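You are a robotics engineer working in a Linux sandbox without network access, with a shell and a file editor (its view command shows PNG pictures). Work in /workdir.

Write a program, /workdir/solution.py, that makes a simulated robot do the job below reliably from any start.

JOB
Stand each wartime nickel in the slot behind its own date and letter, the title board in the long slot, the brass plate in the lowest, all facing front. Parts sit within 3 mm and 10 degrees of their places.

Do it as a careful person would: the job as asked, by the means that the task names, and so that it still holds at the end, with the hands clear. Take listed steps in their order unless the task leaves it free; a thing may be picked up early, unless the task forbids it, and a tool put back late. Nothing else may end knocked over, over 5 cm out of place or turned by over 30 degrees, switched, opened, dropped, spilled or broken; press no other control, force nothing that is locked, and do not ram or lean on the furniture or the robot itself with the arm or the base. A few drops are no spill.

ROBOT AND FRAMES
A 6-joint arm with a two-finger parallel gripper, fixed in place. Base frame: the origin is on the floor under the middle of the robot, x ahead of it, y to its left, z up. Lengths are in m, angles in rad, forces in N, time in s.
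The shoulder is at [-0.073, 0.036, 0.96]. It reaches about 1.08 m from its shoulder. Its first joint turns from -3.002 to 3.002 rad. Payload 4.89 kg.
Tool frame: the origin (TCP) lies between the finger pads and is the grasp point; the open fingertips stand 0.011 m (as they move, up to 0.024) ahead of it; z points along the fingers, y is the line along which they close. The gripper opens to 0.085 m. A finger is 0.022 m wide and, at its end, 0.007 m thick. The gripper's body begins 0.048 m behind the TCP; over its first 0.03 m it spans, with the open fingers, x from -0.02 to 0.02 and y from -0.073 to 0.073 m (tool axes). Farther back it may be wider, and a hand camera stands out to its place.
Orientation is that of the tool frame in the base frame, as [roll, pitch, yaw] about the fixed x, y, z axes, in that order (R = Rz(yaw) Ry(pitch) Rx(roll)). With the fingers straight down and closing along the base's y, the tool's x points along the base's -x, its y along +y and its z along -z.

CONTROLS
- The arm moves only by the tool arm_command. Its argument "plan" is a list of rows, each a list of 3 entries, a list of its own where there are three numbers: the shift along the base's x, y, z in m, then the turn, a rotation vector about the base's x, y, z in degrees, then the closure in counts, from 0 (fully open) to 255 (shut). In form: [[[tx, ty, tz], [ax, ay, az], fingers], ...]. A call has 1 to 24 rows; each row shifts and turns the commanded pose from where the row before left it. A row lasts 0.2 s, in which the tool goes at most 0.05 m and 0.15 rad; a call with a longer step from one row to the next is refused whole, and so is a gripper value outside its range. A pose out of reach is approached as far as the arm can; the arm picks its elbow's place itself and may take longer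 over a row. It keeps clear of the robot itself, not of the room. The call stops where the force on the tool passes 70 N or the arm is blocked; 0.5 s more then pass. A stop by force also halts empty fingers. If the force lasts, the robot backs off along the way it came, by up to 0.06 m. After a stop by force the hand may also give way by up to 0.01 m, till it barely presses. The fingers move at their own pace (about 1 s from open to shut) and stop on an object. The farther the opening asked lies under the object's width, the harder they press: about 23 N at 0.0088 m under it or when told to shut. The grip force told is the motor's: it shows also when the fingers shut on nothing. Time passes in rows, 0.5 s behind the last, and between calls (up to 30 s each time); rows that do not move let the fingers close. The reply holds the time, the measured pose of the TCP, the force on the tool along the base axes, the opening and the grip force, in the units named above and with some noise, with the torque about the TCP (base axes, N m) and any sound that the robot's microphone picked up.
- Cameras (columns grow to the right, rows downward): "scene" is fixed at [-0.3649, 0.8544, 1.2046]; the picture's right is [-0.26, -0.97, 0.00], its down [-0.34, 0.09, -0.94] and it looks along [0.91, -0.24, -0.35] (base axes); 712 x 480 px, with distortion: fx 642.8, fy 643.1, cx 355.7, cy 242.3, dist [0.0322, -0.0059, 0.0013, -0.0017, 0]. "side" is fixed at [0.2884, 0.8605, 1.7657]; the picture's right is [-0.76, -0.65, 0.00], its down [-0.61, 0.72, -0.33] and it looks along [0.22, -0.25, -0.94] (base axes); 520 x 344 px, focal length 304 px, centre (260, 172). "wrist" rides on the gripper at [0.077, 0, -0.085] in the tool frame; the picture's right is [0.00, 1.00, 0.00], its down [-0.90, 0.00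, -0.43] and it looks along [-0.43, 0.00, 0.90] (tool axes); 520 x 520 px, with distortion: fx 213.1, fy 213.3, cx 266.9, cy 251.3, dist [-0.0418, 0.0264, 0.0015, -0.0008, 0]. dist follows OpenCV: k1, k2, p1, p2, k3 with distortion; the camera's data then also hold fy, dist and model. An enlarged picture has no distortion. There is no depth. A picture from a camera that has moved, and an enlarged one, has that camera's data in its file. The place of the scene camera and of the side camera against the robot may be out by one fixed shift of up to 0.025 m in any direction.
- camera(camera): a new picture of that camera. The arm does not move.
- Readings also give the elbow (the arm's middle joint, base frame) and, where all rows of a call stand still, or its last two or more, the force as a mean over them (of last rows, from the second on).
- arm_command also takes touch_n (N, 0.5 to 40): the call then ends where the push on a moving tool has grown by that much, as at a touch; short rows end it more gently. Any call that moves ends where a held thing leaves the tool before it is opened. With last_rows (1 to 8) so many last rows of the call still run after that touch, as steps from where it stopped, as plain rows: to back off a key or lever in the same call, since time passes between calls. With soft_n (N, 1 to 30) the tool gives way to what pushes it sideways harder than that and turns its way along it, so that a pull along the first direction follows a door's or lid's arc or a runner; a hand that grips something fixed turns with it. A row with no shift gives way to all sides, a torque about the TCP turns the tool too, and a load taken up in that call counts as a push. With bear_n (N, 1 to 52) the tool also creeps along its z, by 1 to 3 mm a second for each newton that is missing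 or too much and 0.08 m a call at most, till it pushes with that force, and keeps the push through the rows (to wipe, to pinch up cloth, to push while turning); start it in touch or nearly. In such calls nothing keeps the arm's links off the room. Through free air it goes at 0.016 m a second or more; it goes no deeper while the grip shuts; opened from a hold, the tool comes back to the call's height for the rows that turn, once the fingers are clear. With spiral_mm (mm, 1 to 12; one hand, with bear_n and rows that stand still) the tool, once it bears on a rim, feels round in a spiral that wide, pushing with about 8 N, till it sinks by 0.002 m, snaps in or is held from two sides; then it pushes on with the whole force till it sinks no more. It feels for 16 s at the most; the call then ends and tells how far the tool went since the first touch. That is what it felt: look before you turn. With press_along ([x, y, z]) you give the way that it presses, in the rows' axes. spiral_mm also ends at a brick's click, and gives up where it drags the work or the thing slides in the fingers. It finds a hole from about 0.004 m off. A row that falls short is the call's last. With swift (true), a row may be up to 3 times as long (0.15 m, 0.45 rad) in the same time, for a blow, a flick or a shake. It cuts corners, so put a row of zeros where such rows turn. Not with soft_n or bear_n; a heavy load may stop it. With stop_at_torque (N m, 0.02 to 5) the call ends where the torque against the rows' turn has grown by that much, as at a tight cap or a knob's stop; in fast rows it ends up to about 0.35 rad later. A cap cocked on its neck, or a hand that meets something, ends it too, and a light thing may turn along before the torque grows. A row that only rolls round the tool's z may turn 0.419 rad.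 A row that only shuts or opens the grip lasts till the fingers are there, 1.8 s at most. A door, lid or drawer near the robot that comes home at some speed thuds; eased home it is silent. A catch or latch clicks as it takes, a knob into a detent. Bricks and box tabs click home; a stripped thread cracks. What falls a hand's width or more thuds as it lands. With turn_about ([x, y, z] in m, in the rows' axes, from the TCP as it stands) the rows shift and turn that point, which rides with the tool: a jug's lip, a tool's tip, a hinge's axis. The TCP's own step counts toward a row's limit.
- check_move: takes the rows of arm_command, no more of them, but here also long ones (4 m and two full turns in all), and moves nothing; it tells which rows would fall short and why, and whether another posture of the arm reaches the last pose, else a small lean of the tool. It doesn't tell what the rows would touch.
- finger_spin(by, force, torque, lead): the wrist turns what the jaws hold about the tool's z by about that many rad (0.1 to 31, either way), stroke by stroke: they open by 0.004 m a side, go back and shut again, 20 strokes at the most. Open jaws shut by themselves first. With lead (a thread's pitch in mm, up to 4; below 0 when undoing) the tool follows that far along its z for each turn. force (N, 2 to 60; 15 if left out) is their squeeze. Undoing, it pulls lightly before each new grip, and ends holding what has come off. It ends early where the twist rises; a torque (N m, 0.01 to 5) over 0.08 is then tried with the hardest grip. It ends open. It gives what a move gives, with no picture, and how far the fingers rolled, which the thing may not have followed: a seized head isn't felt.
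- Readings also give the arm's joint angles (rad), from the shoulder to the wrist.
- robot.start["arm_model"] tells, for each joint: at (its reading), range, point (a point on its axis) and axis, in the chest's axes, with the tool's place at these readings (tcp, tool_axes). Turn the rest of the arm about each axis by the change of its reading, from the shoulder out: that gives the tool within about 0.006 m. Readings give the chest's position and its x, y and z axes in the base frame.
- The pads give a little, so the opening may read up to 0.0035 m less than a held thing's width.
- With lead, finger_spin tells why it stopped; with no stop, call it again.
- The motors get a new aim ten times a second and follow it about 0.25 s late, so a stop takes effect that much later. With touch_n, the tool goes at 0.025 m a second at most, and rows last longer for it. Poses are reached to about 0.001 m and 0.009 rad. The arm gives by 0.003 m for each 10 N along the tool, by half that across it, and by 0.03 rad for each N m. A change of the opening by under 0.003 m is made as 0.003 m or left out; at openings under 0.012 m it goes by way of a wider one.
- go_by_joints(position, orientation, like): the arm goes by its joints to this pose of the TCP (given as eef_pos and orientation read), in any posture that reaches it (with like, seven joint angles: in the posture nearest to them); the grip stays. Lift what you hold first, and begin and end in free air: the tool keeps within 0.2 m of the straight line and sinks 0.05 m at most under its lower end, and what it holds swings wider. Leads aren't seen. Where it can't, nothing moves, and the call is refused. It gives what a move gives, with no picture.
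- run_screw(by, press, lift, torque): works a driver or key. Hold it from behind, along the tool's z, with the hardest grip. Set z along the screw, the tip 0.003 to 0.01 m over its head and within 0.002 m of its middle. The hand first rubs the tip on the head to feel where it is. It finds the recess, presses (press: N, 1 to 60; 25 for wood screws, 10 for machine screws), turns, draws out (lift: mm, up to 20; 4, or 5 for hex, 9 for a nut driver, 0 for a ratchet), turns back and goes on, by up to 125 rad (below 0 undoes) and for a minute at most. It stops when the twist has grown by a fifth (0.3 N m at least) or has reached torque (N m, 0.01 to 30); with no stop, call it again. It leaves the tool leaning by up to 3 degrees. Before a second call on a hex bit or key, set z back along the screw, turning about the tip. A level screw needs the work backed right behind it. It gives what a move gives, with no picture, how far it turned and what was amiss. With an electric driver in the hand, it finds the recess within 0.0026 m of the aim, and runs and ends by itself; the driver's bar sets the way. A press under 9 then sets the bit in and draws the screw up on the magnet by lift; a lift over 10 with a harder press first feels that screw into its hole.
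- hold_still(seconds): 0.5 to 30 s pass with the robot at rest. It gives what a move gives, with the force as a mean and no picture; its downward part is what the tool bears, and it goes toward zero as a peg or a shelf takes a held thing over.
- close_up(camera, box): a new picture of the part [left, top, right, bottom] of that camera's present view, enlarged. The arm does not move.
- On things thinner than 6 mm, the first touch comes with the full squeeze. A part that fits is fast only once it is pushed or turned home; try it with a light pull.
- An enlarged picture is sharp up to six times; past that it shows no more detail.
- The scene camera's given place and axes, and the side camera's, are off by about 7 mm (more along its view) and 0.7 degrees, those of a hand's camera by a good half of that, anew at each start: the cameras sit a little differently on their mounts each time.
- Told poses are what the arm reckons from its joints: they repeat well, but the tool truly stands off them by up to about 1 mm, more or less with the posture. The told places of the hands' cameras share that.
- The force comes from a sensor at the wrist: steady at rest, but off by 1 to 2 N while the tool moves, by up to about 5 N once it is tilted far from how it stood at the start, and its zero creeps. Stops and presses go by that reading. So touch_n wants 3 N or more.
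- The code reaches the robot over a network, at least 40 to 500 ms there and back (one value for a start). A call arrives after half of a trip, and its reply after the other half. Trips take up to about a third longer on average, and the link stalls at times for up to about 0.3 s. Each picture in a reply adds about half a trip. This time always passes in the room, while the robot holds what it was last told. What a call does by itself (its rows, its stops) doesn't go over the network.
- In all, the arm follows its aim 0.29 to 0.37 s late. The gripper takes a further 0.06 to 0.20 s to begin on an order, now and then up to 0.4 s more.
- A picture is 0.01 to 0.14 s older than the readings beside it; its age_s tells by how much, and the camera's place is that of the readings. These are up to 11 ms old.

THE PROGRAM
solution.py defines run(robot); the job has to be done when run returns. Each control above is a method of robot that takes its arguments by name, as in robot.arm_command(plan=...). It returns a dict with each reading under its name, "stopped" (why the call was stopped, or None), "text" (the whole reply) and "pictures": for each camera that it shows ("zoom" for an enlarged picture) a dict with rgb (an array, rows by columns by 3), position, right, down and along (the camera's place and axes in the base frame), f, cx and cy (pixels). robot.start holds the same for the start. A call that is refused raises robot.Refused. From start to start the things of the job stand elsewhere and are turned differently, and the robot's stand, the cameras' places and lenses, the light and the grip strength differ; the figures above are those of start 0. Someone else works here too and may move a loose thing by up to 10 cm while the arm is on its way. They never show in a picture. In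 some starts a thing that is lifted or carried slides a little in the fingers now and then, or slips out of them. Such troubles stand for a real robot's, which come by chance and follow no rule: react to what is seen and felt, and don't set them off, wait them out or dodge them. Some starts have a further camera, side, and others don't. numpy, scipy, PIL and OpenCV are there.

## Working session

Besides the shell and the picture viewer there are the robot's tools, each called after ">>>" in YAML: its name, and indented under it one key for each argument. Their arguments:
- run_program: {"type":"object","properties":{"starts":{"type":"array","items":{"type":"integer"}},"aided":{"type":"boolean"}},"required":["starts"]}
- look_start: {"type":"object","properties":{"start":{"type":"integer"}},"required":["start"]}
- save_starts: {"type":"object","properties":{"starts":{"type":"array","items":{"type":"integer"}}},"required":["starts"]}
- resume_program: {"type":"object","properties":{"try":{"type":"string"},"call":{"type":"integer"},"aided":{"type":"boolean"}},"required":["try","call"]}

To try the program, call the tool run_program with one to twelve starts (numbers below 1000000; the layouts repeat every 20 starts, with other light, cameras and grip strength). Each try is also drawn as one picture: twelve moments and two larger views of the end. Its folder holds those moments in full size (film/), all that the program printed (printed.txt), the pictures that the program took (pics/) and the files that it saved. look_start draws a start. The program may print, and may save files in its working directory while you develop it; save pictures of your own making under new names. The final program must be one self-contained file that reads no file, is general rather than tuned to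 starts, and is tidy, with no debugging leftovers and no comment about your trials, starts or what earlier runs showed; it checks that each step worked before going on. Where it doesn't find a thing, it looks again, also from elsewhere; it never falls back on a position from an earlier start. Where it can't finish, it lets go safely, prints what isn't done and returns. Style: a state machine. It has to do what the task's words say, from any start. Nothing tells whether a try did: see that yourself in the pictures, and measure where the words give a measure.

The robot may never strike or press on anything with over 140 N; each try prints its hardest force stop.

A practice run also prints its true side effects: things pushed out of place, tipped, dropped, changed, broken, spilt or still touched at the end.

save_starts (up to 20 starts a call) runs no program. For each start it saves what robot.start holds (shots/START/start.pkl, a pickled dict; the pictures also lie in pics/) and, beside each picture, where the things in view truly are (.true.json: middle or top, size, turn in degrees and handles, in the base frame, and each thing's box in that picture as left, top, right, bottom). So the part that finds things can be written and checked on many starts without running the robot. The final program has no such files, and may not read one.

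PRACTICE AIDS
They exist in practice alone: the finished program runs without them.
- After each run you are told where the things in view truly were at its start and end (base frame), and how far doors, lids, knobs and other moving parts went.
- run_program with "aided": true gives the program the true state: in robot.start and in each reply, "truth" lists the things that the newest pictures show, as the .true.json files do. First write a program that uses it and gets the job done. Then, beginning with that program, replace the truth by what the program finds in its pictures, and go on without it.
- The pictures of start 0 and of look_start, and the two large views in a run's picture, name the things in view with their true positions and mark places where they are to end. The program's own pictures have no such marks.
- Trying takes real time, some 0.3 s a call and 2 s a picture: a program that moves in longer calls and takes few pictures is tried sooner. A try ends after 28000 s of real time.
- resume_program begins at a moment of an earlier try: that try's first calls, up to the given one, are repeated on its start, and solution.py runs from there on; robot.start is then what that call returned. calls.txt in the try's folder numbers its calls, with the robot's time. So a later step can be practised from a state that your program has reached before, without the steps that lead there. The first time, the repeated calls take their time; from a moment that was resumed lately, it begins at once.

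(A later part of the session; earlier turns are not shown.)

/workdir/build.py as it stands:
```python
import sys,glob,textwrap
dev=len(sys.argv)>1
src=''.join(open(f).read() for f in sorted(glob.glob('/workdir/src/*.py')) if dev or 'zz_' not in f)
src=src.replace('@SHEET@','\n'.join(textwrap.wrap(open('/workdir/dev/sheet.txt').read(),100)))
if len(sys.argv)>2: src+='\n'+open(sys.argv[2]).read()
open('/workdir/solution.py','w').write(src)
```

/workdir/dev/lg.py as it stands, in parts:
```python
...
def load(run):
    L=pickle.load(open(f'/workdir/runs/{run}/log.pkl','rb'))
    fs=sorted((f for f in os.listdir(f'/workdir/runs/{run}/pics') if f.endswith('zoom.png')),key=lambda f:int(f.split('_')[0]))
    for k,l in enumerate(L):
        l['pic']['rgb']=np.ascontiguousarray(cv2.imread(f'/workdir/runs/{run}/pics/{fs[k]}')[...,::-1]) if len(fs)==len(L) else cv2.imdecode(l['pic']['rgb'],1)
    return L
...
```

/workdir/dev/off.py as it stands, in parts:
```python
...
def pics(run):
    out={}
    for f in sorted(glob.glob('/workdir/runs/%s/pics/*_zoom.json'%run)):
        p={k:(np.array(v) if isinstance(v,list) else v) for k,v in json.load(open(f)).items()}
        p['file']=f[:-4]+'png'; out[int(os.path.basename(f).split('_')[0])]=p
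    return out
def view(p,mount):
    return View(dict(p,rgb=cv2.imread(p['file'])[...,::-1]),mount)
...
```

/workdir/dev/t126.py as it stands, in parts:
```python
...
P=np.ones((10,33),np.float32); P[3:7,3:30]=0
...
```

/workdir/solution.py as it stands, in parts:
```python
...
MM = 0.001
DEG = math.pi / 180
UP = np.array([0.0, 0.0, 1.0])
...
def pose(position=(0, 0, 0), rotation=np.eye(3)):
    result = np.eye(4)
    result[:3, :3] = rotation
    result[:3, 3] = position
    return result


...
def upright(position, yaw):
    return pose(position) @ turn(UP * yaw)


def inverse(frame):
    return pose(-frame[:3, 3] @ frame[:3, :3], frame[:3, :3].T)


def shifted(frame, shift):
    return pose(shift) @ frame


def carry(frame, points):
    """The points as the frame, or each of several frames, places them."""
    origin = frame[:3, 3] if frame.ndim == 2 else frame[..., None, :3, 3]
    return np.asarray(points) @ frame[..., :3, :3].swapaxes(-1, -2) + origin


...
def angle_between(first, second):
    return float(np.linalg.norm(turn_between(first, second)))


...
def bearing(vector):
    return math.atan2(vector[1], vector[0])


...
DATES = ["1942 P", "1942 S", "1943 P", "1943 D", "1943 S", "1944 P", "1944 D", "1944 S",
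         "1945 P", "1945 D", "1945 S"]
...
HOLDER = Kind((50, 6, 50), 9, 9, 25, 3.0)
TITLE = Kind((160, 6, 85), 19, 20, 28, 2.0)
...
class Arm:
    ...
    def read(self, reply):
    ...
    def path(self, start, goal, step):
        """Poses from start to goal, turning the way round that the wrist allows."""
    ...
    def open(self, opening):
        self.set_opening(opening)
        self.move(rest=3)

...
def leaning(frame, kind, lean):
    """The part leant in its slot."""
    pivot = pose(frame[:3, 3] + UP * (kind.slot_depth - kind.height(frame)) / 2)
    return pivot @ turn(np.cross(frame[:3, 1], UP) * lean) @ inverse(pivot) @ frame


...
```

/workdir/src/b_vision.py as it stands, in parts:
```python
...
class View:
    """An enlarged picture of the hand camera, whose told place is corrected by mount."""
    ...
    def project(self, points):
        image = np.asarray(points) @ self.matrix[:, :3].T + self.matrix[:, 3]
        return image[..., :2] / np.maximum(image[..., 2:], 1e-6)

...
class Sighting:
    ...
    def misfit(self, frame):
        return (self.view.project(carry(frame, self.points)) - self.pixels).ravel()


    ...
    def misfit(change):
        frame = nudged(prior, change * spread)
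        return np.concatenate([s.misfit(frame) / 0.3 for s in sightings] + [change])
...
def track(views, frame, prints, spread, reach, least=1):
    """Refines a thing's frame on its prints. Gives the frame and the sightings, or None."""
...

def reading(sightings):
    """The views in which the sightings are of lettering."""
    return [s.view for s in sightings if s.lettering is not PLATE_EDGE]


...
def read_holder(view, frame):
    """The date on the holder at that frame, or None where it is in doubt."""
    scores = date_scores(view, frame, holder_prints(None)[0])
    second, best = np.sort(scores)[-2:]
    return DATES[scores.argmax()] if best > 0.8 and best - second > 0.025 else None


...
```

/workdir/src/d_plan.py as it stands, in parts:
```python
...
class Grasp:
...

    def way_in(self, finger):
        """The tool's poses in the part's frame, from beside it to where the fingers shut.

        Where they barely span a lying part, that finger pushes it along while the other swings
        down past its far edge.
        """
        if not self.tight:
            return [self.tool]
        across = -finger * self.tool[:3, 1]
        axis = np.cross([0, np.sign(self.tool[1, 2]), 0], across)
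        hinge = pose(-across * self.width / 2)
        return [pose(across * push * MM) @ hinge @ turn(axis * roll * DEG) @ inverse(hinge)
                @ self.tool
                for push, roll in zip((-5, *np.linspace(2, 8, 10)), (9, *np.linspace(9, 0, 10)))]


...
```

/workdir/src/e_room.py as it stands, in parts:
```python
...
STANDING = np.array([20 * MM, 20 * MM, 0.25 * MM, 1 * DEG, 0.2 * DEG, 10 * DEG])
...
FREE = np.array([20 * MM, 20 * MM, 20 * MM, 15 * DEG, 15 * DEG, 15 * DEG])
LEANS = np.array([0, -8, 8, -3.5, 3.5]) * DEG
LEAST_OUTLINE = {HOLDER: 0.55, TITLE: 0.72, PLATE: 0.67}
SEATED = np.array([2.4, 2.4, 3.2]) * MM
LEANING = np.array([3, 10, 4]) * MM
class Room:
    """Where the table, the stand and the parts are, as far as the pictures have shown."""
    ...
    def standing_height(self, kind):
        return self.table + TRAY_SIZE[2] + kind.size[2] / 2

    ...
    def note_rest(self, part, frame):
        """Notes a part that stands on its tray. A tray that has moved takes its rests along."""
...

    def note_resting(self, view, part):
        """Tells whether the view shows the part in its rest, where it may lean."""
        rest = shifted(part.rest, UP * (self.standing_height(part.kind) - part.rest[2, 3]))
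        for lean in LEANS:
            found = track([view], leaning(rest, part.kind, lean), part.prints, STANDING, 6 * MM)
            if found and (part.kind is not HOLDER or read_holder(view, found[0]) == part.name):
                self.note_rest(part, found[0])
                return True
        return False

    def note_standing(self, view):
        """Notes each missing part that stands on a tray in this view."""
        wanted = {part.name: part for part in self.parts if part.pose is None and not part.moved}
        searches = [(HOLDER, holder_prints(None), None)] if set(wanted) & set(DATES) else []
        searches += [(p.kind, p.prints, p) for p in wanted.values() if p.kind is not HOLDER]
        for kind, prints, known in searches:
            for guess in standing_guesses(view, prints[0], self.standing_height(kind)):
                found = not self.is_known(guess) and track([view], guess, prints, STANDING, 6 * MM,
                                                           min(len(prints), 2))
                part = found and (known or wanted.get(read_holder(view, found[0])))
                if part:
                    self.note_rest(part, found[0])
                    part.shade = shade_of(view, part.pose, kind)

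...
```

```bash
cd /workdir && grep -n "LEANS\|def leaning" -A0 src/*.py && grep -n "def leaning" -A8 src/*.py && python3 - <<'E'
import re
p='/workdir/src/e_room.py'; s=open(p).read()
old=s[s.index("    def note_resting(self, view, part):"):s.index("    def note_standing(self, view):")]
new='''    def note_resting(self, view, part):
        """Tells whether the view shows the part in its rest, where it may lean.

        A view from afar misjudges how far back the rest is, so several depths are tried.
        """
        rest = shifted(part.rest, UP * (self.standing_height(part.kind) - part.rest[2, 3]))
        astray = [leaning(rest @ pose([0, depth, 0]), part.kind, lean)
                  for depth, lean in itertools.product(DEPTHS, LEANS)]
        for guesses in ([rest], astray):
            fits = (track([view], guess, part.prints, STANDING, 6 * MM) for guess in guesses)
            frame, _ = min(filter(None, fits), key=roughness, default=(None, []))
            if frame is not None and (part.kind is not HOLDER
                                      or read_holder(view, frame) == part.name):
                self.note_rest(part, frame)
                return True
        return False

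'''
s=s.replace(old,new)
s=s.replace("LEANS = np.array([0, -8, 8, -3.5, 3.5]) * DEG\n","LEANS = np.array([0, -8, 8, -3.5, 3.5]) * DEG\nDEPTHS = np.arange(-12, 13, 4) * MM\n")
open(p,'w').write(s)
p='/workdir/src/b_vision.py'; s=open(p).read()
assert "def reading(sightings):" in s
s=s.replace("def reading(sightings):",'''def roughness(fit):
    """How many pixels a frame is off its sightings on average; each sighting counts for it."""
    frame, sightings = fit
    return np.mean([np.abs(s.misfit(frame)).mean() for s in sightings]) - len(sightings)


def reading(sightings):''')
open(p,'w').write(s)
E
cp solution.py /tmp/sol_v11.py && python3 build.py && cp solution.py /tmp/sol_v12.py && cp /tmp/sol_v11.py solution.py && diff /tmp/sol_v11.py /tmp/sol_v12.py
cd dev && cat > o5.py <<'E'
from off import *
import pickle,time
from multiprocessing import Pool
cv2.setNumThreads(1)
def one(run):
    m,rests,shades_,table,stand,last=pickle.load(open('/tmp/cal_%s.pkl'%run,'rb')); P=pics(run); out=[]
    room=Room(table); rng=np.random.default_rng(int(run[-3:]))
    for part in room.parts:
        rest=rests[part.name]
        if part.kind is HOLDER and rng.random()>0.25: continue
        for n,p in P.items():
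            if n<=last: continue
            v=View(dict(p,rgb=np.zeros((2,2,3))),m); e=carry(inverse(rest),v.eye); px=v.project(rest[:3,3])
            k=1.35 if part.kind is TITLE else 1
            if abs(e[0])<0.04 and abs(e[1]+0.115*k)<0.06:
                v=view(p,m); size=v.rgb.shape[0]
                if np.abs(px/size-0.5).max()>0.12: continue
                ref=None
                for d in (0,-4,-8):
                    ref=ref or track([v],rest@pose([0,d*MM,0]),part.prints,STANDING,6*MM)
                if not ref: out.append((part.name,None)); break
                ref=track([v],upright(ref[0][:3,3],bearing(ref[0][:,0])),part.prints,STANDING,3*MM)[0]; ref0=upright(ref[:3,3],bearing(ref[:,0]))
                res=[]
                for d in (None,5,10,-7):
                    part.rest=rest if d is None else ref0@pose([1*MM,d*MM,0]); part.pose=None; t=time.time()
                    ok=room.note_resting(v,part); er=inverse(ref)@part.pose if ok else None
                    res.append((d,ok,ok and np.linalg.norm(er[:3,3])*1000,ok and angle_between(er,np.eye(4))/DEG,time.time()-t))
                out.append((part.name,res)); break
    return run,out
if __name__=='__main__':
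    runs=[os.path.basename(r) for r in sorted(glob.glob('/workdir/runs/05[78]_start*'))]
    R={}
    with Pool(2) as p:
        for run,out in p.map(one,runs,1):
            for name,res in out:
                if res is None: print(run,name,'no ref'); continue
                for d,ok,mm,deg,t in res:
                    R.setdefault(('holder' if name in DATES else name,str(d)),[]).append((ok,mm,deg,t))
                    if d is None and (not ok or mm>0.7 or deg>2): print(run,name,ok,'%.1f mm %.1f deg'%(mm,deg))
    for k,v in sorted(R.items()):
        v=np.array(v,float); g=v[v[:,0]>0]
        print(k,'found %d/%d'%(len(g),len(v)),*(['max %.1f mm, %.1f deg; >2deg: %d'%(g[:,1].max(),g[:,2].max(),(g[:,2]>2).sum())] if len(g) else []),'t max %.1f'%v[:,3].max())
E
echo OLD; SOL=/tmp/sol_v11.py OMP_NUM_THREADS=1 python3 o5.py; echo NEW;  SOL=/tmp/sol_v12.py OMP_NUM_THREADS=1 python3 o5.py
```

```text
src/d_plan.py:90:def leaning(frame, kind, lean):
--
src/e_room.py:11:LEANS = np.array([0, -8, 8, -3.5, 3.5]) * DEG
--
src/e_room.py:152:        for lean in LEANS:
--
src/e_room.py:204:        for lean in LEANS:
src/d_plan.py:90:def leaning(frame, kind, lean):
src/d_plan.py-91-    """The part leant in its slot."""
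src/d_plan.py-92-    pivot = pose(frame[:3, 3] + UP * (kind.slot_depth - kind.height(frame)) / 2)
src/d_plan.py-93-    return pivot @ turn(np.cross(frame[:3, 1], UP) * lean) @ inverse(pivot) @ frame
src/d_plan.py-94-
src/d_plan.py-95-
src/d_plan.py-96-class Planner:
src/d_plan.py-97-    """Chooses among some grasps of one kind of part."""
src/d_plan.py-98-
437a438,443
> def roughness(fit):
>     """How many pixels a frame is off its sightings on average; each sighting counts for it."""
>     frame, sightings = fit
>     return np.mean([np.abs(s.misfit(frame)).mean() for s in sightings]) - len(sightings)
> 
> 
1196a1203
> DEPTHS = np.arange(-12, 13, 4) * MM
1335c1342,1345
<         """Tells whether the view shows the part in its rest, where it may lean."""
---
>         """Tells whether the view shows the part in its rest, where it may lean.
> 
>         A view from afar misjudges how far back the rest is, so several depths are tried.
>         """
1337,1340c1347,1354
<         for lean in LEANS:
<             found = track([view], leaning(rest, part.kind, lean), part.prints, STANDING, 6 * MM)
<             if found and (part.kind is not HOLDER or read_holder(view, found[0]) == part.name):
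<                 self.note_rest(part, found[0])
---
>         astray = [leaning(rest @ pose([0, depth, 0]), part.kind, lean)
>                   for depth, lean in itertools.product(DEPTHS, LEANS)]
>         for guesses in ([rest], astray):
>             fits = (track([view], guess, part.prints, STANDING, 6 * MM) for guess in guesses)
>             frame, _ = min(filter(None, fits), key=roughness, default=(None, []))
>             if frame is not None and (part.kind is not HOLDER
>                                       or read_holder(view, frame) == part.name):
>                 self.note_rest(part, frame)
OLD
057_start606 brass plate False 0.0 mm 0.0 deg
057_start610 brass plate False 0.0 mm 0.0 deg
058_start612 brass plate False 0.0 mm 0.0 deg
('brass plate', '-7') found 4/24 max 0.7 mm, 1.5 deg; >2deg: 0 t max 0.1
('brass plate', '10') found 0/24 t max 0.0
('brass plate', '5') found 1/24 max 0.4 mm, 0.5 deg; >2deg: 0 t max 0.1
('brass plate', 'None') found 21/24 max 0.4 mm, 0.4 deg; >2deg: 0 t max 0.1
('holder', '-7') found 72/72 max 0.6 mm, 1.3 deg; >2deg: 0 t max 0.1
('holder', '10') found 6/72 max 0.9 mm, 0.3 deg; >2deg: 0 t max 0.1
('holder', '5') found 72/72 max 0.5 mm, 0.7 deg; >2deg: 0 t max 0.1
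('holder', 'None') found 72/72 max 0.5 mm, 0.4 deg; >2deg: 0 t max 0.1
('title board', '-7') found 24/24 max 0.4 mm, 0.3 deg; >2deg: 0 t max 0.1
('title board', '10') found 24/24 max 0.4 mm, 0.2 deg; >2deg: 0 t max 0.1
('title board', '5') found 24/24 max 0.4 mm, 0.2 deg; >2deg: 0 t max 0.1
('title board', 'None') found 24/24 max 0.4 mm, 0.2 deg; >2deg: 0 t max 0.1
NEW
('brass plate', '-7') found 24/24 max 0.3 mm, 1.0 deg; >2deg: 0 t max 1.0
('brass plate', '10') found 24/24 max 0.3 mm, 1.0 deg; >2deg: 0 t max 1.0
('brass plate', '5') found 24/24 max 0.3 mm, 1.0 deg; >2deg: 0 t max 1.0
('brass plate', 'None') found 24/24 max 0.4 mm, 0.9 deg; >2deg: 0 t max 0.9
('holder', '-7') found 72/72 max 0.8 mm, 1.1 deg; >2deg: 0 t max 1.0
('holder', '10') found 72/72 max 0.7 mm, 0.9 deg; >2deg: 0 t max 0.8
('holder', '5') found 72/72 max 0.7 mm, 1.0 deg; >2deg: 0 t max 0.9
('holder', 'None') found 72/72 max 0.5 mm, 0.7 deg; >2deg: 0 t max 0.7
('title board', '-7') found 24/24 max 0.4 mm, 0.3 deg; >2deg: 0 t max 1.4
('title board', '10') found 24/24 max 0.4 mm, 0.2 deg; >2deg: 0 t max 1.4
('title board', '5') found 24/24 max 0.3 mm, 0.2 deg; >2deg: 0 t max 1.5
('title board', 'None') found 24/24 max 0.4 mm, 0.2 deg; >2deg: 0 t max 1.5
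```

```bash
cd /workdir && python3 - <<'E'
import re,glob
p='/workdir/src/b_vision.py'; s=open(p).read()
s=s.replace('"""How many pixels a frame is off its sightings on average; each sighting counts for it."""','"""The mean error of a fit in pixels, less one for each sighting that bears it out."""')
open(p,'w').write(s)
p='/workdir/src/d_plan.py'; s=open(p).read()
s=s.replace("\n\n\n    def way_in","\n\n    def way_in"); open(p,'w').write(s)
p='/workdir/build.py'; s=open(p).read()
if 'import re' not in s:
    s=s.replace("import sys,glob,textwrap","import sys,glob,textwrap\nimport re").replace("if len(sys.argv)>2:","src=re.sub(r'\\n+(?=# -{20})','\\n\\n\\n',src)\nif len(sys.argv)>2:")
    open(p,'w').write(s)
E
python3 build.py && diff /tmp/sol_v11.py solution.py | head -80; python3 -c "import solution"; awk 'length>100' solution.py | wc -l; python3 - <<'E'
import ast,re,collections
s=open('/workdir/solution.py').read(); t=ast.parse(s)
names=[n.name for n in ast.walk(t) if isinstance(n,(ast.FunctionDef,ast.ClassDef))]+[x.id for n in t.body if isinstance(n,ast.Assign) for x in n.targets if isinstance(x,ast.Name)]
print('unused',[n for n in set(names) if len(re.findall(r'\b%s\b'%n,s))<2])
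print('triple blanks',len(re.findall(r'\n{4,}',s)),'open(' , re.findall(r'(?<![\w.])open\(',s))
E
cp -r src old/src_v12; cp solution.py old/solution_v12_clean.py
```

```text
277a278
> 
437a439,444
> def roughness(fit):
>     """The mean error of a fit in pixels, less one for each sighting that bears it out."""
>     frame, sightings = fit
>     return np.mean([np.abs(s.misfit(frame)).mean() for s in sightings]) - len(sightings)
> 
> 
532d538
< 
752a759
> 
1180d1186
< 
1186a1193
> 
1196a1204
> DEPTHS = np.arange(-12, 13, 4) * MM
1335c1343,1346
<         """Tells whether the view shows the part in its rest, where it may lean."""
---
>         """Tells whether the view shows the part in its rest, where it may lean.
> 
>         A view from afar misjudges how far back the rest is, so several depths are tried.
>         """
1337,1340c1348,1355
<         for lean in LEANS:
<             found = track([view], leaning(rest, part.kind, lean), part.prints, STANDING, 6 * MM)
<             if found and (part.kind is not HOLDER or read_holder(view, found[0]) == part.name):
<                 self.note_rest(part, found[0])
---
>         astray = [leaning(rest @ pose([0, depth, 0]), part.kind, lean)
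>                   for depth, lean in itertools.product(DEPTHS, LEANS)]
>         for guesses in ([rest], astray):
>             fits = (track([view], guess, part.prints, STANDING, 6 * MM) for guess in guesses)
>             frame, _ = min(filter(None, fits), key=roughness, default=(None, []))
>             if frame is not None and (part.kind is not HOLDER
>                                       or read_holder(view, frame) == part.name):
>                 self.note_rest(part, frame)
1441a1457
> 
0
unused []
triple blanks 0 open( ['open(']
```

>>> run_program:
  starts: [624,625,626,627,628,629,630,631,632,633,634,635]

```text
start 624: the program ran to its end; ended at 739 s after 352 calls; force stops 0; side effects: none; picture: runs/059_start624/film.png
truly, at the start (base frame, m): stepped coin stand middle [0.487, 0.62, 0.795], turned -52.0 degrees; wartime nickel holder middle [0.654, 0.463, 0.793], turned -42.0 degrees; wartime nickel holder middle [0.238, 0.825, 0.793], turned -51.0 degrees; wartime nickel holder middle [0.669, 0.36, 0.793], turned -42.0 degrees; wartime nickel holder middle [0.239, 0.929, 0.793], turned -51.0 degrees; wartime nickel holder middle [0.339, 0.804, 0.793], turned -51.0 degrees; wartime nickel holder middle [0.713, 0.409, 0.793], turned -42.0 degrees; wartime nickel holder middle [0.187, 0.887, 0.793], turned -51.0 degrees; wartime nickel holder middle [0.61, 0.414, 0.793], turned -42.0 degrees; wartime nickel holder middle [0.729, 0.307, 0.793], turned -42.0 degrees; wartime nickel holder middle [0.288, 0.763, 0.793], turned -51.0 degrees; wartime nickel holder middle [0.289, 0.867, 0.793], turned -51.0 degrees; title board middle [0.76, 0.461, 0.81], turned -42.0 degrees; brass plate middle [0.343, 0.911, 0.782],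 turned -51.0 degrees; second nickel board middle [0.715, 0.411, 0.774], turned -42.0 degrees
truly, at the end (base frame, m): stepped coin stand middle [0.487, 0.62, 0.795], turned -52.0 degrees; wartime nickel holder middle [0.392, 0.666, 0.806], turned -52.0 degrees; wartime nickel holder middle [0.431, 0.617, 0.806], turned -52.0 degrees; wartime nickel holder middle [0.47, 0.567, 0.806], turned -52.0 degrees; wartime nickel holder middle [0.508, 0.517, 0.806], turned -52.0 degrees; wartime nickel holder middle [0.43, 0.696, 0.826], turned -52.0 degrees; wartime nickel holder middle [0.469, 0.646, 0.826], turned -52.0 degrees; wartime nickel holder middle [0.507, 0.597, 0.826], turned -52.0 degrees; wartime nickel holder middle [0.546, 0.547, 0.826], turned -52.0 degrees; wartime nickel holder middle [0.487, 0.701, 0.846], turned -52.0 degrees; wartime nickel holder middle [0.526, 0.651, 0.846], turned -52.0 degrees; wartime nickel holder middle [0.565, 0.602, 0.846], turned -52.0 degrees; title board middle [0.555, 0.673, 0.854], turned -52.0 degrees; brass plate middle [0.417, 0.566, 0.78], turned -52.0 degrees; first nickel board middle [0.289, 0.866, 0.768], turned -51.0 degrees; second nickel board middle [0.713, 0.409, 0.774], turned -42.0 degrees
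All parts stand in their slots.

start 625: the program ran to its end; ended at 758 s after 374 calls; force stops 0; side effects: none; picture: runs/059_start625/film.png
truly, at the start (base frame, m): stepped coin stand middle [0.441, 0.602, 0.795], turned -46.0 degrees; wartime nickel holder middle [0.639, 0.436, 0.793], turned -56.0 degrees; wartime nickel holder middle [0.216, 0.763, 0.793], turned -44.0 degrees; wartime nickel holder middle [0.63, 0.332, 0.793], turned -56.0 degrees; wartime nickel holder middle [0.205, 0.867, 0.793], turned -44.0 degrees; wartime nickel holder middle [0.319, 0.755, 0.793], turned -44.0 degrees; wartime nickel holder middle [0.684, 0.37, 0.793], turned -56.0 degrees; wartime nickel holder middle [0.159, 0.819, 0.793], turned -44.0 degrees; wartime nickel holder middle [0.584, 0.398, 0.793], turned -56.0 degrees; wartime nickel holder middle [0.675, 0.266, 0.793], turned -56.0 degrees; wartime nickel holder middle [0.273, 0.707, 0.793], turned -44.0 degrees; wartime nickel holder middle [0.262, 0.811, 0.793], turned -44.0 degrees; title board middle [0.742, 0.409, 0.81], turned -56.0 degrees; brass plate middle [0.311, 0.861, 0.782], turned -44.0 degrees; second nickel board middle [0.686, 0.371, 0.774], turned -56.0 degrees
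truly, at the end (base frame, m): stepped coin stand middle [0.441, 0.602, 0.795], turned -46.0 degrees; wartime nickel holder middle [0.342, 0.638, 0.806], turned -46.0 degrees; wartime nickel holder middle [0.386, 0.592, 0.806], turned -46.0 degrees; wartime nickel holder middle [0.429, 0.546, 0.806], turned -46.0 degrees; wartime nickel holder middle [0.472, 0.501, 0.806], turned -46.0 degrees; wartime nickel holder middle [0.377, 0.671, 0.826], turned -46.0 degrees; wartime nickel holder middle [0.421, 0.625, 0.826], turned -46.0 degrees; wartime nickel holder middle [0.464, 0.58, 0.826], turned -46.0 degrees; wartime nickel holder middle [0.508, 0.534, 0.826], turned -46.0 degrees; wartime nickel holder middle [0.433, 0.681, 0.846], turned -46.0 degrees; wartime nickel holder middle [0.477, 0.636, 0.846], turned -46.0 degrees; wartime nickel holder middle [0.52, 0.59, 0.846], turned -46.0 degrees; title board middle [0.503, 0.661, 0.854], turned -46.0 degrees; brass plate middle [0.377, 0.541, 0.78], turned -46.0 degrees; first nickel board middle [0.263, 0.812, 0.768], turned -44.0 degrees; second nickel board middle [0.686, 0.371, 0.774], turned -56.0 degrees
All parts stand in their slots.

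start 626: the program ran to its end; ended at 920 s after 395 calls; force stops 0; side effects: none; picture: runs/059_start626/film.png
truly, at the start (base frame, m): stepped coin stand middle [0.635, 0.682, 0.796], turned -155.0 degrees; wartime nickel holder middle [0.752, 0.46, 0.793], turned -56.0 degrees; wartime nickel holder middle [0.274, 0.791, 0.793], turned -47.0 degrees; wartime nickel holder middle [0.741, 0.356, 0.793], turned -56.0 degrees; wartime nickel holder middle [0.268, 0.894, 0.793], turned -47.0 degrees; wartime nickel holder middle [0.377, 0.777, 0.793], turned -47.0 degrees; wartime nickel holder middle [0.796, 0.393, 0.793], turned -56.0 degrees; wartime nickel holder middle [0.22, 0.849, 0.793], turned -47.0 degrees; wartime nickel holder middle [0.697, 0.423, 0.793], turned -56.0 degrees; wartime nickel holder middle [0.786, 0.29, 0.793], turned -56.0 degrees; wartime nickel holder middle [0.329, 0.732, 0.793], turned -47.0 degrees; wartime nickel holder middle [0.323, 0.836, 0.793], turned -47.0 degrees; title board middle [0.854, 0.432, 0.81], turned -56.0 degrees; brass plate middle [0.374, 0.883, 0.782], turned -47.0 degrees; first nickel board middle [0.324, 0.837, 0.768], turned -47.0 degrees
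truly, at the end (base frame, m): stepped coin stand middle [0.635, 0.682, 0.796], turned -155.0 degrees; wartime nickel holder middle [0.7, 0.764, 0.808], turned -155.0 degrees; wartime nickel holder middle [0.643, 0.737, 0.807], turned -155.0 degrees; wartime nickel holder middle [0.587, 0.71, 0.807], turned -155.0 degrees; wartime nickel holder middle [0.53, 0.684, 0.806], turned -155.0 degrees; wartime nickel holder middle [0.721, 0.721, 0.828], turned -155.0 degrees; wartime nickel holder middle [0.664, 0.694, 0.827], turned -155.0 degrees; wartime nickel holder middle [0.607, 0.667, 0.827], turned -155.0 degrees; wartime nickel holder middle [0.55, 0.64, 0.826], turned -155.0 degrees; wartime nickel holder middle [0.713, 0.663, 0.848], turned -155.0 degrees; wartime nickel holder middle [0.655, 0.637, 0.847], turned -155.0 degrees; wartime nickel holder middle [0.598, 0.61, 0.847], turned -155.0 degrees; title board middle [0.671, 0.604, 0.856], turned -155.0 degrees; brass plate middle [0.598, 0.762, 0.781], turned -155.0 degrees; first nickel board middle [0.321, 0.834, 0.768], turned -47.0 degrees; nickel middle [0.68, 0.945, 0.763], turned 40.0 degrees
truly, parts that move: scale tare button slides from 0 (shut) to 2 (open) mm: -0 at the start, -0 to -0 on the way, -0 at the end
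All parts stand in their slots.

start 627: the program ran to its end; ended at 914 s after 430 calls; force stops 0; side effects: none; picture: runs/059_start627/film.png
truly, at the start (base frame, m): stepped coin stand middle [0.478, 0.596, 0.795], turned -42.0 degrees; wartime nickel holder middle [0.615, 0.413, 0.793], turned -41.0 degrees; wartime nickel holder middle [0.213, 0.763, 0.793], turned -46.0 degrees; wartime nickel holder middle [0.632, 0.311, 0.793], turned -41.0 degrees; wartime nickel holder middle [0.204, 0.867, 0.793], turned -46.0 degrees; wartime nickel holder middle [0.316, 0.752, 0.793], turned -46.0 degrees; wartime nickel holder middle [0.675, 0.361, 0.793], turned -41.0 degrees; wartime nickel holder middle [0.157, 0.821, 0.793], turned -46.0 degrees; wartime nickel holder middle [0.572, 0.363, 0.793], turned -41.0 degrees; wartime nickel holder middle [0.693, 0.259, 0.793], turned -41.0 degrees; wartime nickel holder middle [0.269, 0.706, 0.793], turned -46.0 degrees; wartime nickel holder middle [0.26, 0.81, 0.793], turned -46.0 degrees; title board middle [0.721, 0.414, 0.81], turned -41.0 degrees; brass plate middle [0.31, 0.859, 0.782], turned -46.0 degrees; first nickel board middle [0.262, 0.811, 0.768], turned -46.0 degrees
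truly, at the end (base frame, m): stepped coin stand middle [0.478, 0.596, 0.795], turned -42.0 degrees; wartime nickel holder middle [0.377, 0.624, 0.806], turned -42.0 degrees; wartime nickel holder middle [0.424, 0.582, 0.806], turned -41.0 degrees; wartime nickel holder middle [0.471, 0.54, 0.806], turned -42.0 degrees; wartime nickel holder middle [0.518, 0.499, 0.806], turned -42.0 degrees; wartime nickel holder middle [0.409, 0.66, 0.826], turned -42.0 degrees; wartime nickel holder middle [0.456, 0.618, 0.826], turned -42.0 degrees; wartime nickel holder middle [0.503, 0.576, 0.826], turned -42.0 degrees; wartime nickel holder middle [0.55, 0.534, 0.826], turned -42.0 degrees; wartime nickel holder middle [0.464, 0.675, 0.846], turned -42.0 degrees; wartime nickel holder middle [0.511, 0.633, 0.846], turned -42.0 degrees; wartime nickel holder middle [0.558, 0.591, 0.846], turned -42.0 degrees; title board middle [0.535, 0.66, 0.854], turned -42.0 degrees; brass plate middle [0.42, 0.53, 0.78], turned -42.0 degrees; first nickel board middle [0.262, 0.811, 0.768], turned -46.0 degrees; second nickel board middle [0.676, 0.362, 0.774], turned -41.0 degrees
truly, parts that move: scale tare button slides from 0 (shut) to 2 (open) mm: -0 at the start, -0 to -0 on the way, -0 at the end
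All parts stand in their slots.

start 628: the program ran to its end; ended at 813 s after 378 calls; force stops 0; side effects: none; picture: runs/059_start628/film.png
truly, at the start (base frame, m): stepped coin stand middle [0.568, 0.569, 0.795], turned -41.0 degrees; wartime nickel holder middle [0.726, 0.402, 0.793], turned -47.0 degrees; wartime nickel holder middle [0.305, 0.744, 0.793], turned -56.0 degrees; wartime nickel holder middle [0.731, 0.298, 0.793], turned -47.0 degrees; wartime nickel holder middle [0.315, 0.848, 0.793], turned -56.0 degrees; wartime nickel holder middle [0.405, 0.715, 0.793], turned -56.0 degrees; wartime nickel holder middle [0.78, 0.343, 0.793], turned -47.0 degrees; wartime nickel holder middle [0.26, 0.811, 0.793], turned -56.0 degrees; wartime nickel holder middle [0.677, 0.357, 0.793], turned -47.0 degrees; wartime nickel holder middle [0.785, 0.239, 0.793], turned -47.0 degrees; wartime nickel holder middle [0.35, 0.678, 0.793], turned -56.0 degrees; wartime nickel holder middle [0.36, 0.782, 0.793], turned -56.0 degrees; title board middle [0.831, 0.39, 0.81], turned -47.0 degrees; brass plate middle [0.418, 0.821, 0.782], turned -56.0 degrees
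truly, at the end (base frame, m): stepped coin stand middle [0.568, 0.569, 0.795], turned -41.0 degrees; wartime nickel holder middle [0.466, 0.597, 0.806], turned -41.0 degrees; wartime nickel holder middle [0.514, 0.555, 0.806], turned -41.0 degrees; wartime nickel holder middle [0.561, 0.514, 0.806], turned -41.0 degrees; wartime nickel holder middle [0.609, 0.473, 0.806], turned -41.0 degrees; wartime nickel holder middle [0.498, 0.633, 0.826], turned -41.0 degrees; wartime nickel holder middle [0.545, 0.592, 0.826], turned -41.0 degrees; wartime nickel holder middle [0.593, 0.55, 0.826], turned -41.0 degrees; wartime nickel holder middle [0.641, 0.509, 0.826], turned -41.0 degrees; wartime nickel holder middle [0.553, 0.648, 0.846], turned -41.0 degrees; wartime nickel holder middle [0.601, 0.607, 0.846], turned -41.0 degrees; wartime nickel holder middle [0.648, 0.566, 0.846], turned -41.0 degrees; title board middle [0.625, 0.634, 0.854], turned -41.0 degrees; brass plate middle [0.51, 0.503, 0.78], turned -41.0 degrees; second nickel board middle [0.779, 0.342, 0.774], turned -48.0 degrees; first nickel board middle [0.359, 0.781, 0.768], turned -56.0 degrees
All parts stand in their slots.

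start 629: the program ran to its end; ended at 744 s after 356 calls; force stops 0; side effects: none; picture: runs/059_start629/film.png
truly, at the start (base frame, m): stepped coin stand middle [0.469, 0.518, 0.795], turned -44.0 degrees; wartime nickel holder middle [0.626, 0.372, 0.793], turned -55.0 degrees; wartime nickel holder middle [0.185, 0.734, 0.793], turned -55.0 degrees; wartime nickel holder middle [0.618, 0.268, 0.793], turned -55.0 degrees; wartime nickel holder middle [0.194, 0.838, 0.793], turned -55.0 degrees; wartime nickel holder middle [0.285, 0.707, 0.793], turned -55.0 degrees; wartime nickel holder middle [0.672, 0.306, 0.793], turned -55.0 degrees; wartime nickel holder middle [0.14, 0.8, 0.793], turned -55.0 degrees; wartime nickel holder middle [0.572, 0.334, 0.793], turned -55.0 degrees; wartime nickel holder middle [0.663, 0.202, 0.793], turned -55.0 degrees; wartime nickel holder middle [0.231, 0.669, 0.793], turned -55.0 degrees; wartime nickel holder middle [0.239, 0.772, 0.793], turned -55.0 degrees; title board middle [0.729, 0.346, 0.81], turned -55.0 degrees; brass plate middle [0.297, 0.812, 0.782], turned -55.0 degrees; second nickel board middle [0.673, 0.307, 0.774], turned -55.0 degrees
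truly, at the end (base frame, m): stepped coin stand middle [0.469, 0.518, 0.795], turned -44.0 degrees; wartime nickel holder middle [0.368, 0.549, 0.806], turned -44.0 degrees; wartime nickel holder middle [0.414, 0.506, 0.806], turned -44.0 degrees; wartime nickel holder middle [0.459, 0.463, 0.806], turned -44.0 degrees; wartime nickel holder middle [0.505, 0.419, 0.806], turned -44.0 degrees; wartime nickel holder middle [0.401, 0.584, 0.826], turned -44.0 degrees; wartime nickel holder middle [0.447, 0.541, 0.826], turned -44.0 degrees; wartime nickel holder middle [0.492, 0.497, 0.826], turned -44.0 degrees; wartime nickel holder middle [0.538, 0.454, 0.826], turned -44.0 degrees; wartime nickel holder middle [0.457, 0.597, 0.846], turned -44.0 degrees; wartime nickel holder middle [0.503, 0.554, 0.846], turned -44.0 degrees; wartime nickel holder middle [0.548, 0.51, 0.846], turned -44.0 degrees; title board middle [0.528, 0.58, 0.854], turned -44.0 degrees; brass plate middle [0.408, 0.454, 0.78], turned -44.0 degrees; second nickel board middle [0.668, 0.303, 0.774], turned -56.0 degrees; first nickel board middle [0.238, 0.771, 0.768], turned -55.0 degrees
All parts stand in their slots.

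start 630: the program ran to its end; ended at 987 s after 445 calls; force stops 0; side effects: none; picture: runs/059_start630/film.png
truly, at the start (base frame, m): stepped coin stand middle [0.546, 0.618, 0.796], turned 117.0 degrees; wartime nickel holder middle [0.646, 0.391, 0.793], turned -47.0 degrees; wartime nickel holder middle [0.224, 0.748, 0.793], turned -40.0 degrees; wartime nickel holder middle [0.651, 0.287, 0.793], turned -47.0 degrees; wartime nickel holder middle [0.206, 0.85, 0.793], turned -40.0 degrees; wartime nickel holder middle [0.328, 0.747, 0.793], turned -40.0 degrees; wartime nickel holder middle [0.7, 0.332, 0.793], turned -47.0 degrees; wartime nickel holder middle [0.163, 0.8, 0.793], turned -40.0 degrees; wartime nickel holder middle [0.597, 0.346, 0.793], turned -47.0 degrees; wartime nickel holder middle [0.706, 0.228, 0.793], turned -47.0 degrees; wartime nickel holder middle [0.285, 0.696, 0.793], turned -40.0 degrees; wartime nickel holder middle [0.267, 0.798, 0.793], turned -40.0 degrees; title board middle [0.752, 0.379, 0.81], turned -47.0 degrees; brass plate middle [0.312, 0.852, 0.782], turned -40.0 degrees; second nickel board middle [0.702, 0.333, 0.774], turned -47.0 degrees
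truly, at the end (base frame, m): stepped coin stand middle [0.546, 0.618, 0.796], turned 117.0 degrees; wartime nickel holder middle [0.629, 0.554, 0.808], turned 117.0 degrees; wartime nickel holder middle [0.601, 0.61, 0.808], turned 117.0 degrees; wartime nickel holder middle [0.572, 0.666, 0.808], turned 117.0 degrees; wartime nickel holder middle [0.543, 0.723, 0.808], turned 117.0 degrees; wartime nickel holder middle [0.586, 0.532, 0.827], turned 117.0 degrees; wartime nickel holder middle [0.558, 0.588, 0.827], turned 117.0 degrees; wartime nickel holder middle [0.529, 0.644, 0.827], turned 117.0 degrees; wartime nickel holder middle [0.5, 0.7, 0.827], turned 117.0 degrees; wartime nickel holder middle [0.529, 0.538, 0.846], turned 117.0 degrees; wartime nickel holder middle [0.5, 0.595, 0.847], turned 117.0 degrees; wartime nickel holder middle [0.472, 0.65, 0.847], turned 117.0 degrees; title board middle [0.468, 0.578, 0.855], turned 117.0 degrees; brass plate middle [0.624, 0.658, 0.782], turned 117.0 degrees; nickel middle [0.794, 0.69, 0.763], turned -40.0 degrees; nickel middle [0.777, 0.707, 0.763], turned -30.0 degrees
truly, parts that move: scale tare button slides from 0 (shut) to 2 (open) mm: -0 at the start, -0 to -0 on the way, -0 at the end
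All parts stand in their slots.

start 631: the program ran to its end; ended at 943 s after 369 calls; force stops 0; side effects: none; picture: runs/059_start631/film.png
truly, at the start (base frame, m): stepped coin stand middle [0.529, 0.64, 0.796], turned 61.0 degrees; wartime nickel holder middle [0.662, 0.493, 0.793], turned -47.0 degrees; wartime nickel holder middle [0.247, 0.791, 0.793], turned -43.0 degrees; wartime nickel holder middle [0.669, 0.39, 0.793], turned -47.0 degrees; wartime nickel holder middle [0.232, 0.893, 0.793], turned -43.0 degrees; wartime nickel holder middle [0.35, 0.785, 0.793], turned -43.0 degrees; wartime nickel holder middle [0.717, 0.435, 0.793], turned -47.0 degrees; wartime nickel holder middle [0.188, 0.845, 0.793], turned -43.0 degrees; wartime nickel holder middle [0.614, 0.448, 0.793], turned -47.0 degrees; wartime nickel holder middle [0.724, 0.331, 0.793], turned -47.0 degrees; wartime nickel holder middle [0.306, 0.737, 0.793], turned -43.0 degrees; wartime nickel holder middle [0.291, 0.839, 0.793], turned -43.0 degrees; title board middle [0.768, 0.483, 0.81], turned -47.0 degrees; brass plate middle [0.338, 0.891, 0.782], turned -43.0 degrees
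truly, at the end (base frame, m): stepped coin stand middle [0.529, 0.64, 0.796], turned 61.0 degrees; wartime nickel holder middle [0.524, 0.535, 0.808], turned 61.0 degrees; wartime nickel holder middle [0.554, 0.59, 0.808], turned 62.0 degrees; wartime nickel holder middle [0.584, 0.646, 0.808], turned 62.0 degrees; wartime nickel holder middle [0.614, 0.701, 0.808], turned 61.0 degrees; wartime nickel holder middle [0.481, 0.558, 0.827], turned 61.0 degrees; wartime nickel holder middle [0.511, 0.614, 0.827], turned 61.0 degrees; wartime nickel holder middle [0.542, 0.669, 0.827], turned 62.0 degrees; wartime nickel holder middle [0.572, 0.724, 0.827], turned 62.0 degrees; wartime nickel holder middle [0.454, 0.61, 0.847], turned 61.0 degrees; wartime nickel holder middle [0.484, 0.665, 0.847], turned 61.0 degrees; wartime nickel holder middle [0.515, 0.72, 0.847], turned 61.0 degrees; title board middle [0.453, 0.683, 0.855], turned 61.0 degrees; brass plate middle [0.606, 0.598, 0.783], turned 61.0 degrees; second nickel board middle [0.718, 0.436, 0.774], turned -47.0 degrees; nickel middle [0.876, 0.656, 0.763], turned -35.0 degrees
All parts stand in their slots.

start 632: the program ran to its end; ended at 730 s after 336 calls; force stops 0; side effects: none; picture: runs/059_start632/film.png
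truly, at the start (base frame, m): stepped coin stand middle [0.485, 0.644, 0.795], turned -51.0 degrees; wartime nickel holder middle [0.655, 0.451, 0.793], turned -37.0 degrees; wartime nickel holder middle [0.248, 0.801, 0.793], turned -42.0 degrees; wartime nickel holder middle [0.678, 0.35, 0.793], turned -37.0 degrees; wartime nickel holder middle [0.232, 0.904, 0.793], turned -42.0 degrees; wartime nickel holder middle [0.352, 0.797, 0.793], turned -42.0 degrees; wartime nickel holder middle [0.718, 0.403, 0.793], turned -37.0 degrees; wartime nickel holder middle [0.188, 0.854, 0.793], turned -42.0 degrees; wartime nickel holder middle [0.615, 0.398, 0.793], turned -37.0 degrees; wartime nickel holder middle [0.742, 0.302, 0.793], turned -37.0 degrees; wartime nickel holder middle [0.308, 0.748, 0.793], turned -42.0 degrees; wartime nickel holder middle [0.292, 0.85, 0.793], turned -42.0 degrees; title board middle [0.761, 0.458, 0.81], turned -37.0 degrees; brass plate middle [0.339, 0.902, 0.782], turned -42.0 degrees; second nickel board middle [0.72, 0.404, 0.774], turned -37.0 degrees
truly, at the end (base frame, m): stepped coin stand middle [0.485, 0.644, 0.795], turned -51.0 degrees; wartime nickel holder middle [0.389, 0.688, 0.806], turned -51.0 degrees; wartime nickel holder middle [0.429, 0.639, 0.806], turned -51.0 degrees; wartime nickel holder middle [0.469, 0.59, 0.806], turned -51.0 degrees; wartime nickel holder middle [0.508, 0.541, 0.806], turned -51.0 degrees; wartime nickel holder middle [0.427, 0.718, 0.826], turned -51.0 degrees; wartime nickel holder middle [0.466, 0.669, 0.826], turned -51.0 degrees; wartime nickel holder middle [0.506, 0.62, 0.826], turned -51.0 degrees; wartime nickel holder middle [0.546, 0.571, 0.826], turned -51.0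 degrees; wartime nickel holder middle [0.484, 0.724, 0.846], turned -51.0 degrees; wartime nickel holder middle [0.524, 0.674, 0.846], turned -51.0 degrees; wartime nickel holder middle [0.563, 0.625, 0.846], turned -51.0 degrees; title board middle [0.552, 0.697, 0.854], turned -51.0 degrees; brass plate middle [0.416, 0.588, 0.78], turned -51.0 degrees; first nickel board middle [0.292, 0.85, 0.768], turned -42.0 degrees; second nickel board middle [0.717, 0.401, 0.774], turned -37.0 degrees
All parts stand in their slots.

start 633: the program ran to its end; ended at 826 s after 386 calls; force stops 0; side effects: none; picture: runs/059_start633/film.png
truly, at the start (base frame, m): stepped coin stand middle [0.484, 0.515, 0.796], turned -151.0 degrees; wartime nickel holder middle [0.662, 0.328, 0.793], turned -50.0 degrees; wartime nickel holder middle [0.228, 0.657, 0.793], turned -42.0 degrees; wartime nickel holder middle [0.663, 0.225, 0.793], turned -50.0 degrees; wartime nickel holder middle [0.213, 0.759, 0.793], turned -42.0 degrees; wartime nickel holder middle [0.332, 0.653, 0.793], turned -42.0 degrees; wartime nickel holder middle [0.714, 0.267, 0.793], turned -50.0 degrees; wartime nickel holder middle [0.169, 0.71, 0.793], turned -42.0 degrees; wartime nickel holder middle [0.612, 0.286, 0.793], turned -50.0 degrees; wartime nickel holder middle [0.715, 0.164, 0.793], turned -50.0 degrees; wartime nickel holder middle [0.288, 0.603, 0.793], turned -42.0 degrees; wartime nickel holder middle [0.272, 0.706, 0.793], turned -42.0 degrees; title board middle [0.767, 0.312, 0.81], turned -50.0 degrees; brass plate middle [0.319, 0.758, 0.782], turned -42.0 degrees; first nickel board middle [0.274, 0.707, 0.768], turned -42.0 degrees
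truly, at the end (base frame, m): stepped coin stand middle [0.484, 0.515, 0.796], turned -151.0 degrees; wartime nickel holder middle [0.543, 0.601, 0.808], turned -150.0 degrees; wartime nickel holder middle [0.489, 0.57, 0.808], turned -150.0 degrees; wartime nickel holder middle [0.434, 0.539, 0.808], turned -150.0 degrees; wartime nickel holder middle [0.379, 0.508, 0.808], turned -150.0 degrees; wartime nickel holder middle [0.567, 0.559, 0.827], turned -150.0 degrees; wartime nickel holder middle [0.513, 0.528, 0.827], turned -151.0 degrees; wartime nickel holder middle [0.458, 0.497, 0.827], turned -150.0 degrees; wartime nickel holder middle [0.403, 0.466, 0.827], turned -150.0 degrees; wartime nickel holder middle [0.564, 0.501, 0.847], turned -150.0 degrees; wartime nickel holder middle [0.509, 0.471, 0.847], turned -150.0 degrees; wartime nickel holder middle [0.455, 0.439, 0.847], turned -150.0 degrees; title board middle [0.527, 0.439, 0.855], turned -151.0 degrees; brass plate middle [0.44, 0.591, 0.783], turned -150.0 degrees; nickel middle [0.57, 0.839, 0.763], turned 25.0 degrees; nickel middle [0.59, 0.822, 0.763], turned 33.0 degrees
truly, parts that move: scale tare button slides from 0 (shut) to 2 (open) mm: -0 at the start, -0 to -0 on the way, -0 at the end
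All parts stand in their slots.

start 634: the program ran to its end; ended at 2721 s after 1221 calls; force stops 0; side effects: wnp on the floor; picture: runs/059_start634/film.png
truly, at the start (base frame, m): stepped coin stand middle [0.554, 0.525, 0.795], turned -126.0 degrees; wartime nickel holder middle [0.698, 0.35, 0.793], turned -45.0 degrees; wartime nickel holder middle [0.293, 0.701, 0.793], turned -46.0 degrees; wartime nickel holder middle [0.708, 0.247, 0.793], turned -45.0 degrees; wartime nickel holder middle [0.284, 0.805, 0.793], turned -46.0 degrees; wartime nickel holder middle [0.396, 0.691, 0.793], turned -46.0 degrees; wartime nickel holder middle [0.754, 0.294, 0.793], turned -45.0 degrees; wartime nickel holder middle [0.237, 0.759, 0.793], turned -46.0 degrees; wartime nickel holder middle [0.651, 0.303, 0.793], turned -45.0 degrees; wartime nickel holder middle [0.765, 0.191, 0.793], turned -45.0 degrees; wartime nickel holder middle [0.349, 0.644, 0.793], turned -46.0 degrees; wartime nickel holder middle [0.34, 0.748, 0.793], turned -46.0 degrees; title board middle [0.804, 0.344, 0.81], turned -45.0 degrees; brass plate middle [0.39, 0.797, 0.782], turned -46.0 degrees
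truly, at the end (base frame, m): stepped coin stand middle [0.553, 0.525, 0.795], turned -125.0 degrees; wartime nickel holder middle [0.571, 0.628, 0.807], turned -125.0 degrees; wartime nickel holder middle [0.534, 0.577, 0.807], turned -125.0 degrees; wartime nickel holder middle [0.248, -0.114, 0.025], turned 151.0 degrees; wartime nickel holder middle [0.461, 0.474, 0.806], turned -125.0 degrees; wartime nickel holder middle [0.61, 0.601, 0.827], turned -126.0 degrees; wartime nickel holder middle [0.573, 0.549, 0.827], turned -125.0 degrees; wartime nickel holder middle [0.536, 0.498, 0.826], turned -125.0 degrees; wartime nickel holder middle [0.5, 0.447, 0.826], turned -126.0 degrees; wartime nickel holder middle [0.63, 0.547, 0.847], turned -125.0 degrees; wartime nickel holder middle [0.592, 0.497, 0.847], turned -125.0 degrees; wartime nickel holder middle [0.557, 0.445, 0.846], turned -125.0 degrees; title board middle [0.623, 0.475, 0.855], turned -125.0 degrees; brass plate middle [0.482, 0.576, 0.78], turned -125.0 degrees; first nickel board middle [0.342, 0.749, 0.768], turned -46.0 degrees; nickel middle [0.623, 0.854, 0.763], turned 30.0 degrees
Not done: 1943 P

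start 635: the program ran to its end; ended at 738 s after 365 calls; force stops 0; side effects: none; picture: runs/059_start635/film.png
truly, at the start (base frame, m): stepped coin stand middle [0.551, 0.483, 0.795], turned -46.0 degrees; wartime nickel holder middle [0.734, 0.335, 0.793], turned -43.0 degrees; wartime nickel holder middle [0.302, 0.668, 0.793], turned -58.0 degrees; wartime nickel holder middle [0.747, 0.232, 0.793], turned -43.0 degrees; wartime nickel holder middle [0.315, 0.771, 0.793], turned -58.0 degrees; wartime nickel holder middle [0.4, 0.636, 0.793], turned -58.0 degrees; wartime nickel holder middle [0.793, 0.28, 0.793], turned -43.0 degrees; wartime nickel holder middle [0.259, 0.736, 0.793], turned -58.0 degrees; wartime nickel holder middle [0.689, 0.287, 0.793], turned -43.0 degrees; wartime nickel holder middle [0.805, 0.177, 0.793], turned -43.0 degrees; wartime nickel holder middle [0.345, 0.6, 0.793], turned -58.0 degrees; wartime nickel holder middle [0.358, 0.703, 0.793], turned -58.0 degrees; title board middle [0.841, 0.331, 0.81], turned -43.0 degrees; brass plate middle [0.417, 0.741, 0.782], turned -58.0 degrees
truly, at the end (base frame, m): stepped coin stand middle [0.551, 0.483, 0.795], turned -46.0 degrees; wartime nickel holder middle [0.451, 0.518, 0.806], turned -46.0 degrees; wartime nickel holder middle [0.495, 0.473, 0.806], turned -46.0 degrees; wartime nickel holder middle [0.539, 0.428, 0.806], turned -46.0 degrees; wartime nickel holder middle [0.584, 0.383, 0.806], turned -46.0 degrees; wartime nickel holder middle [0.486, 0.552, 0.826], turned -46.0 degrees; wartime nickel holder middle [0.53, 0.507, 0.826], turned -46.0 degrees; wartime nickel holder middle [0.574, 0.462, 0.826], turned -46.0 degrees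; wartime nickel holder middle [0.618, 0.417, 0.826], turned -46.0 degrees; wartime nickel holder middle [0.542, 0.563, 0.846], turned -46.0 degrees; wartime nickel holder middle [0.586, 0.518, 0.846], turned -46.0 degrees; wartime nickel holder middle [0.63, 0.473, 0.846], turned -46.0 degrees; title board middle [0.612, 0.543, 0.854], turned -46.0 degrees; brass plate middle [0.487, 0.421, 0.78], turned -46.0 degrees; first nickel board middle [0.359, 0.705, 0.768], turned -58.0 degrees; second nickel board middle [0.793, 0.281, 0.774], turned -43.0 degrees
All parts stand in their slots.
```

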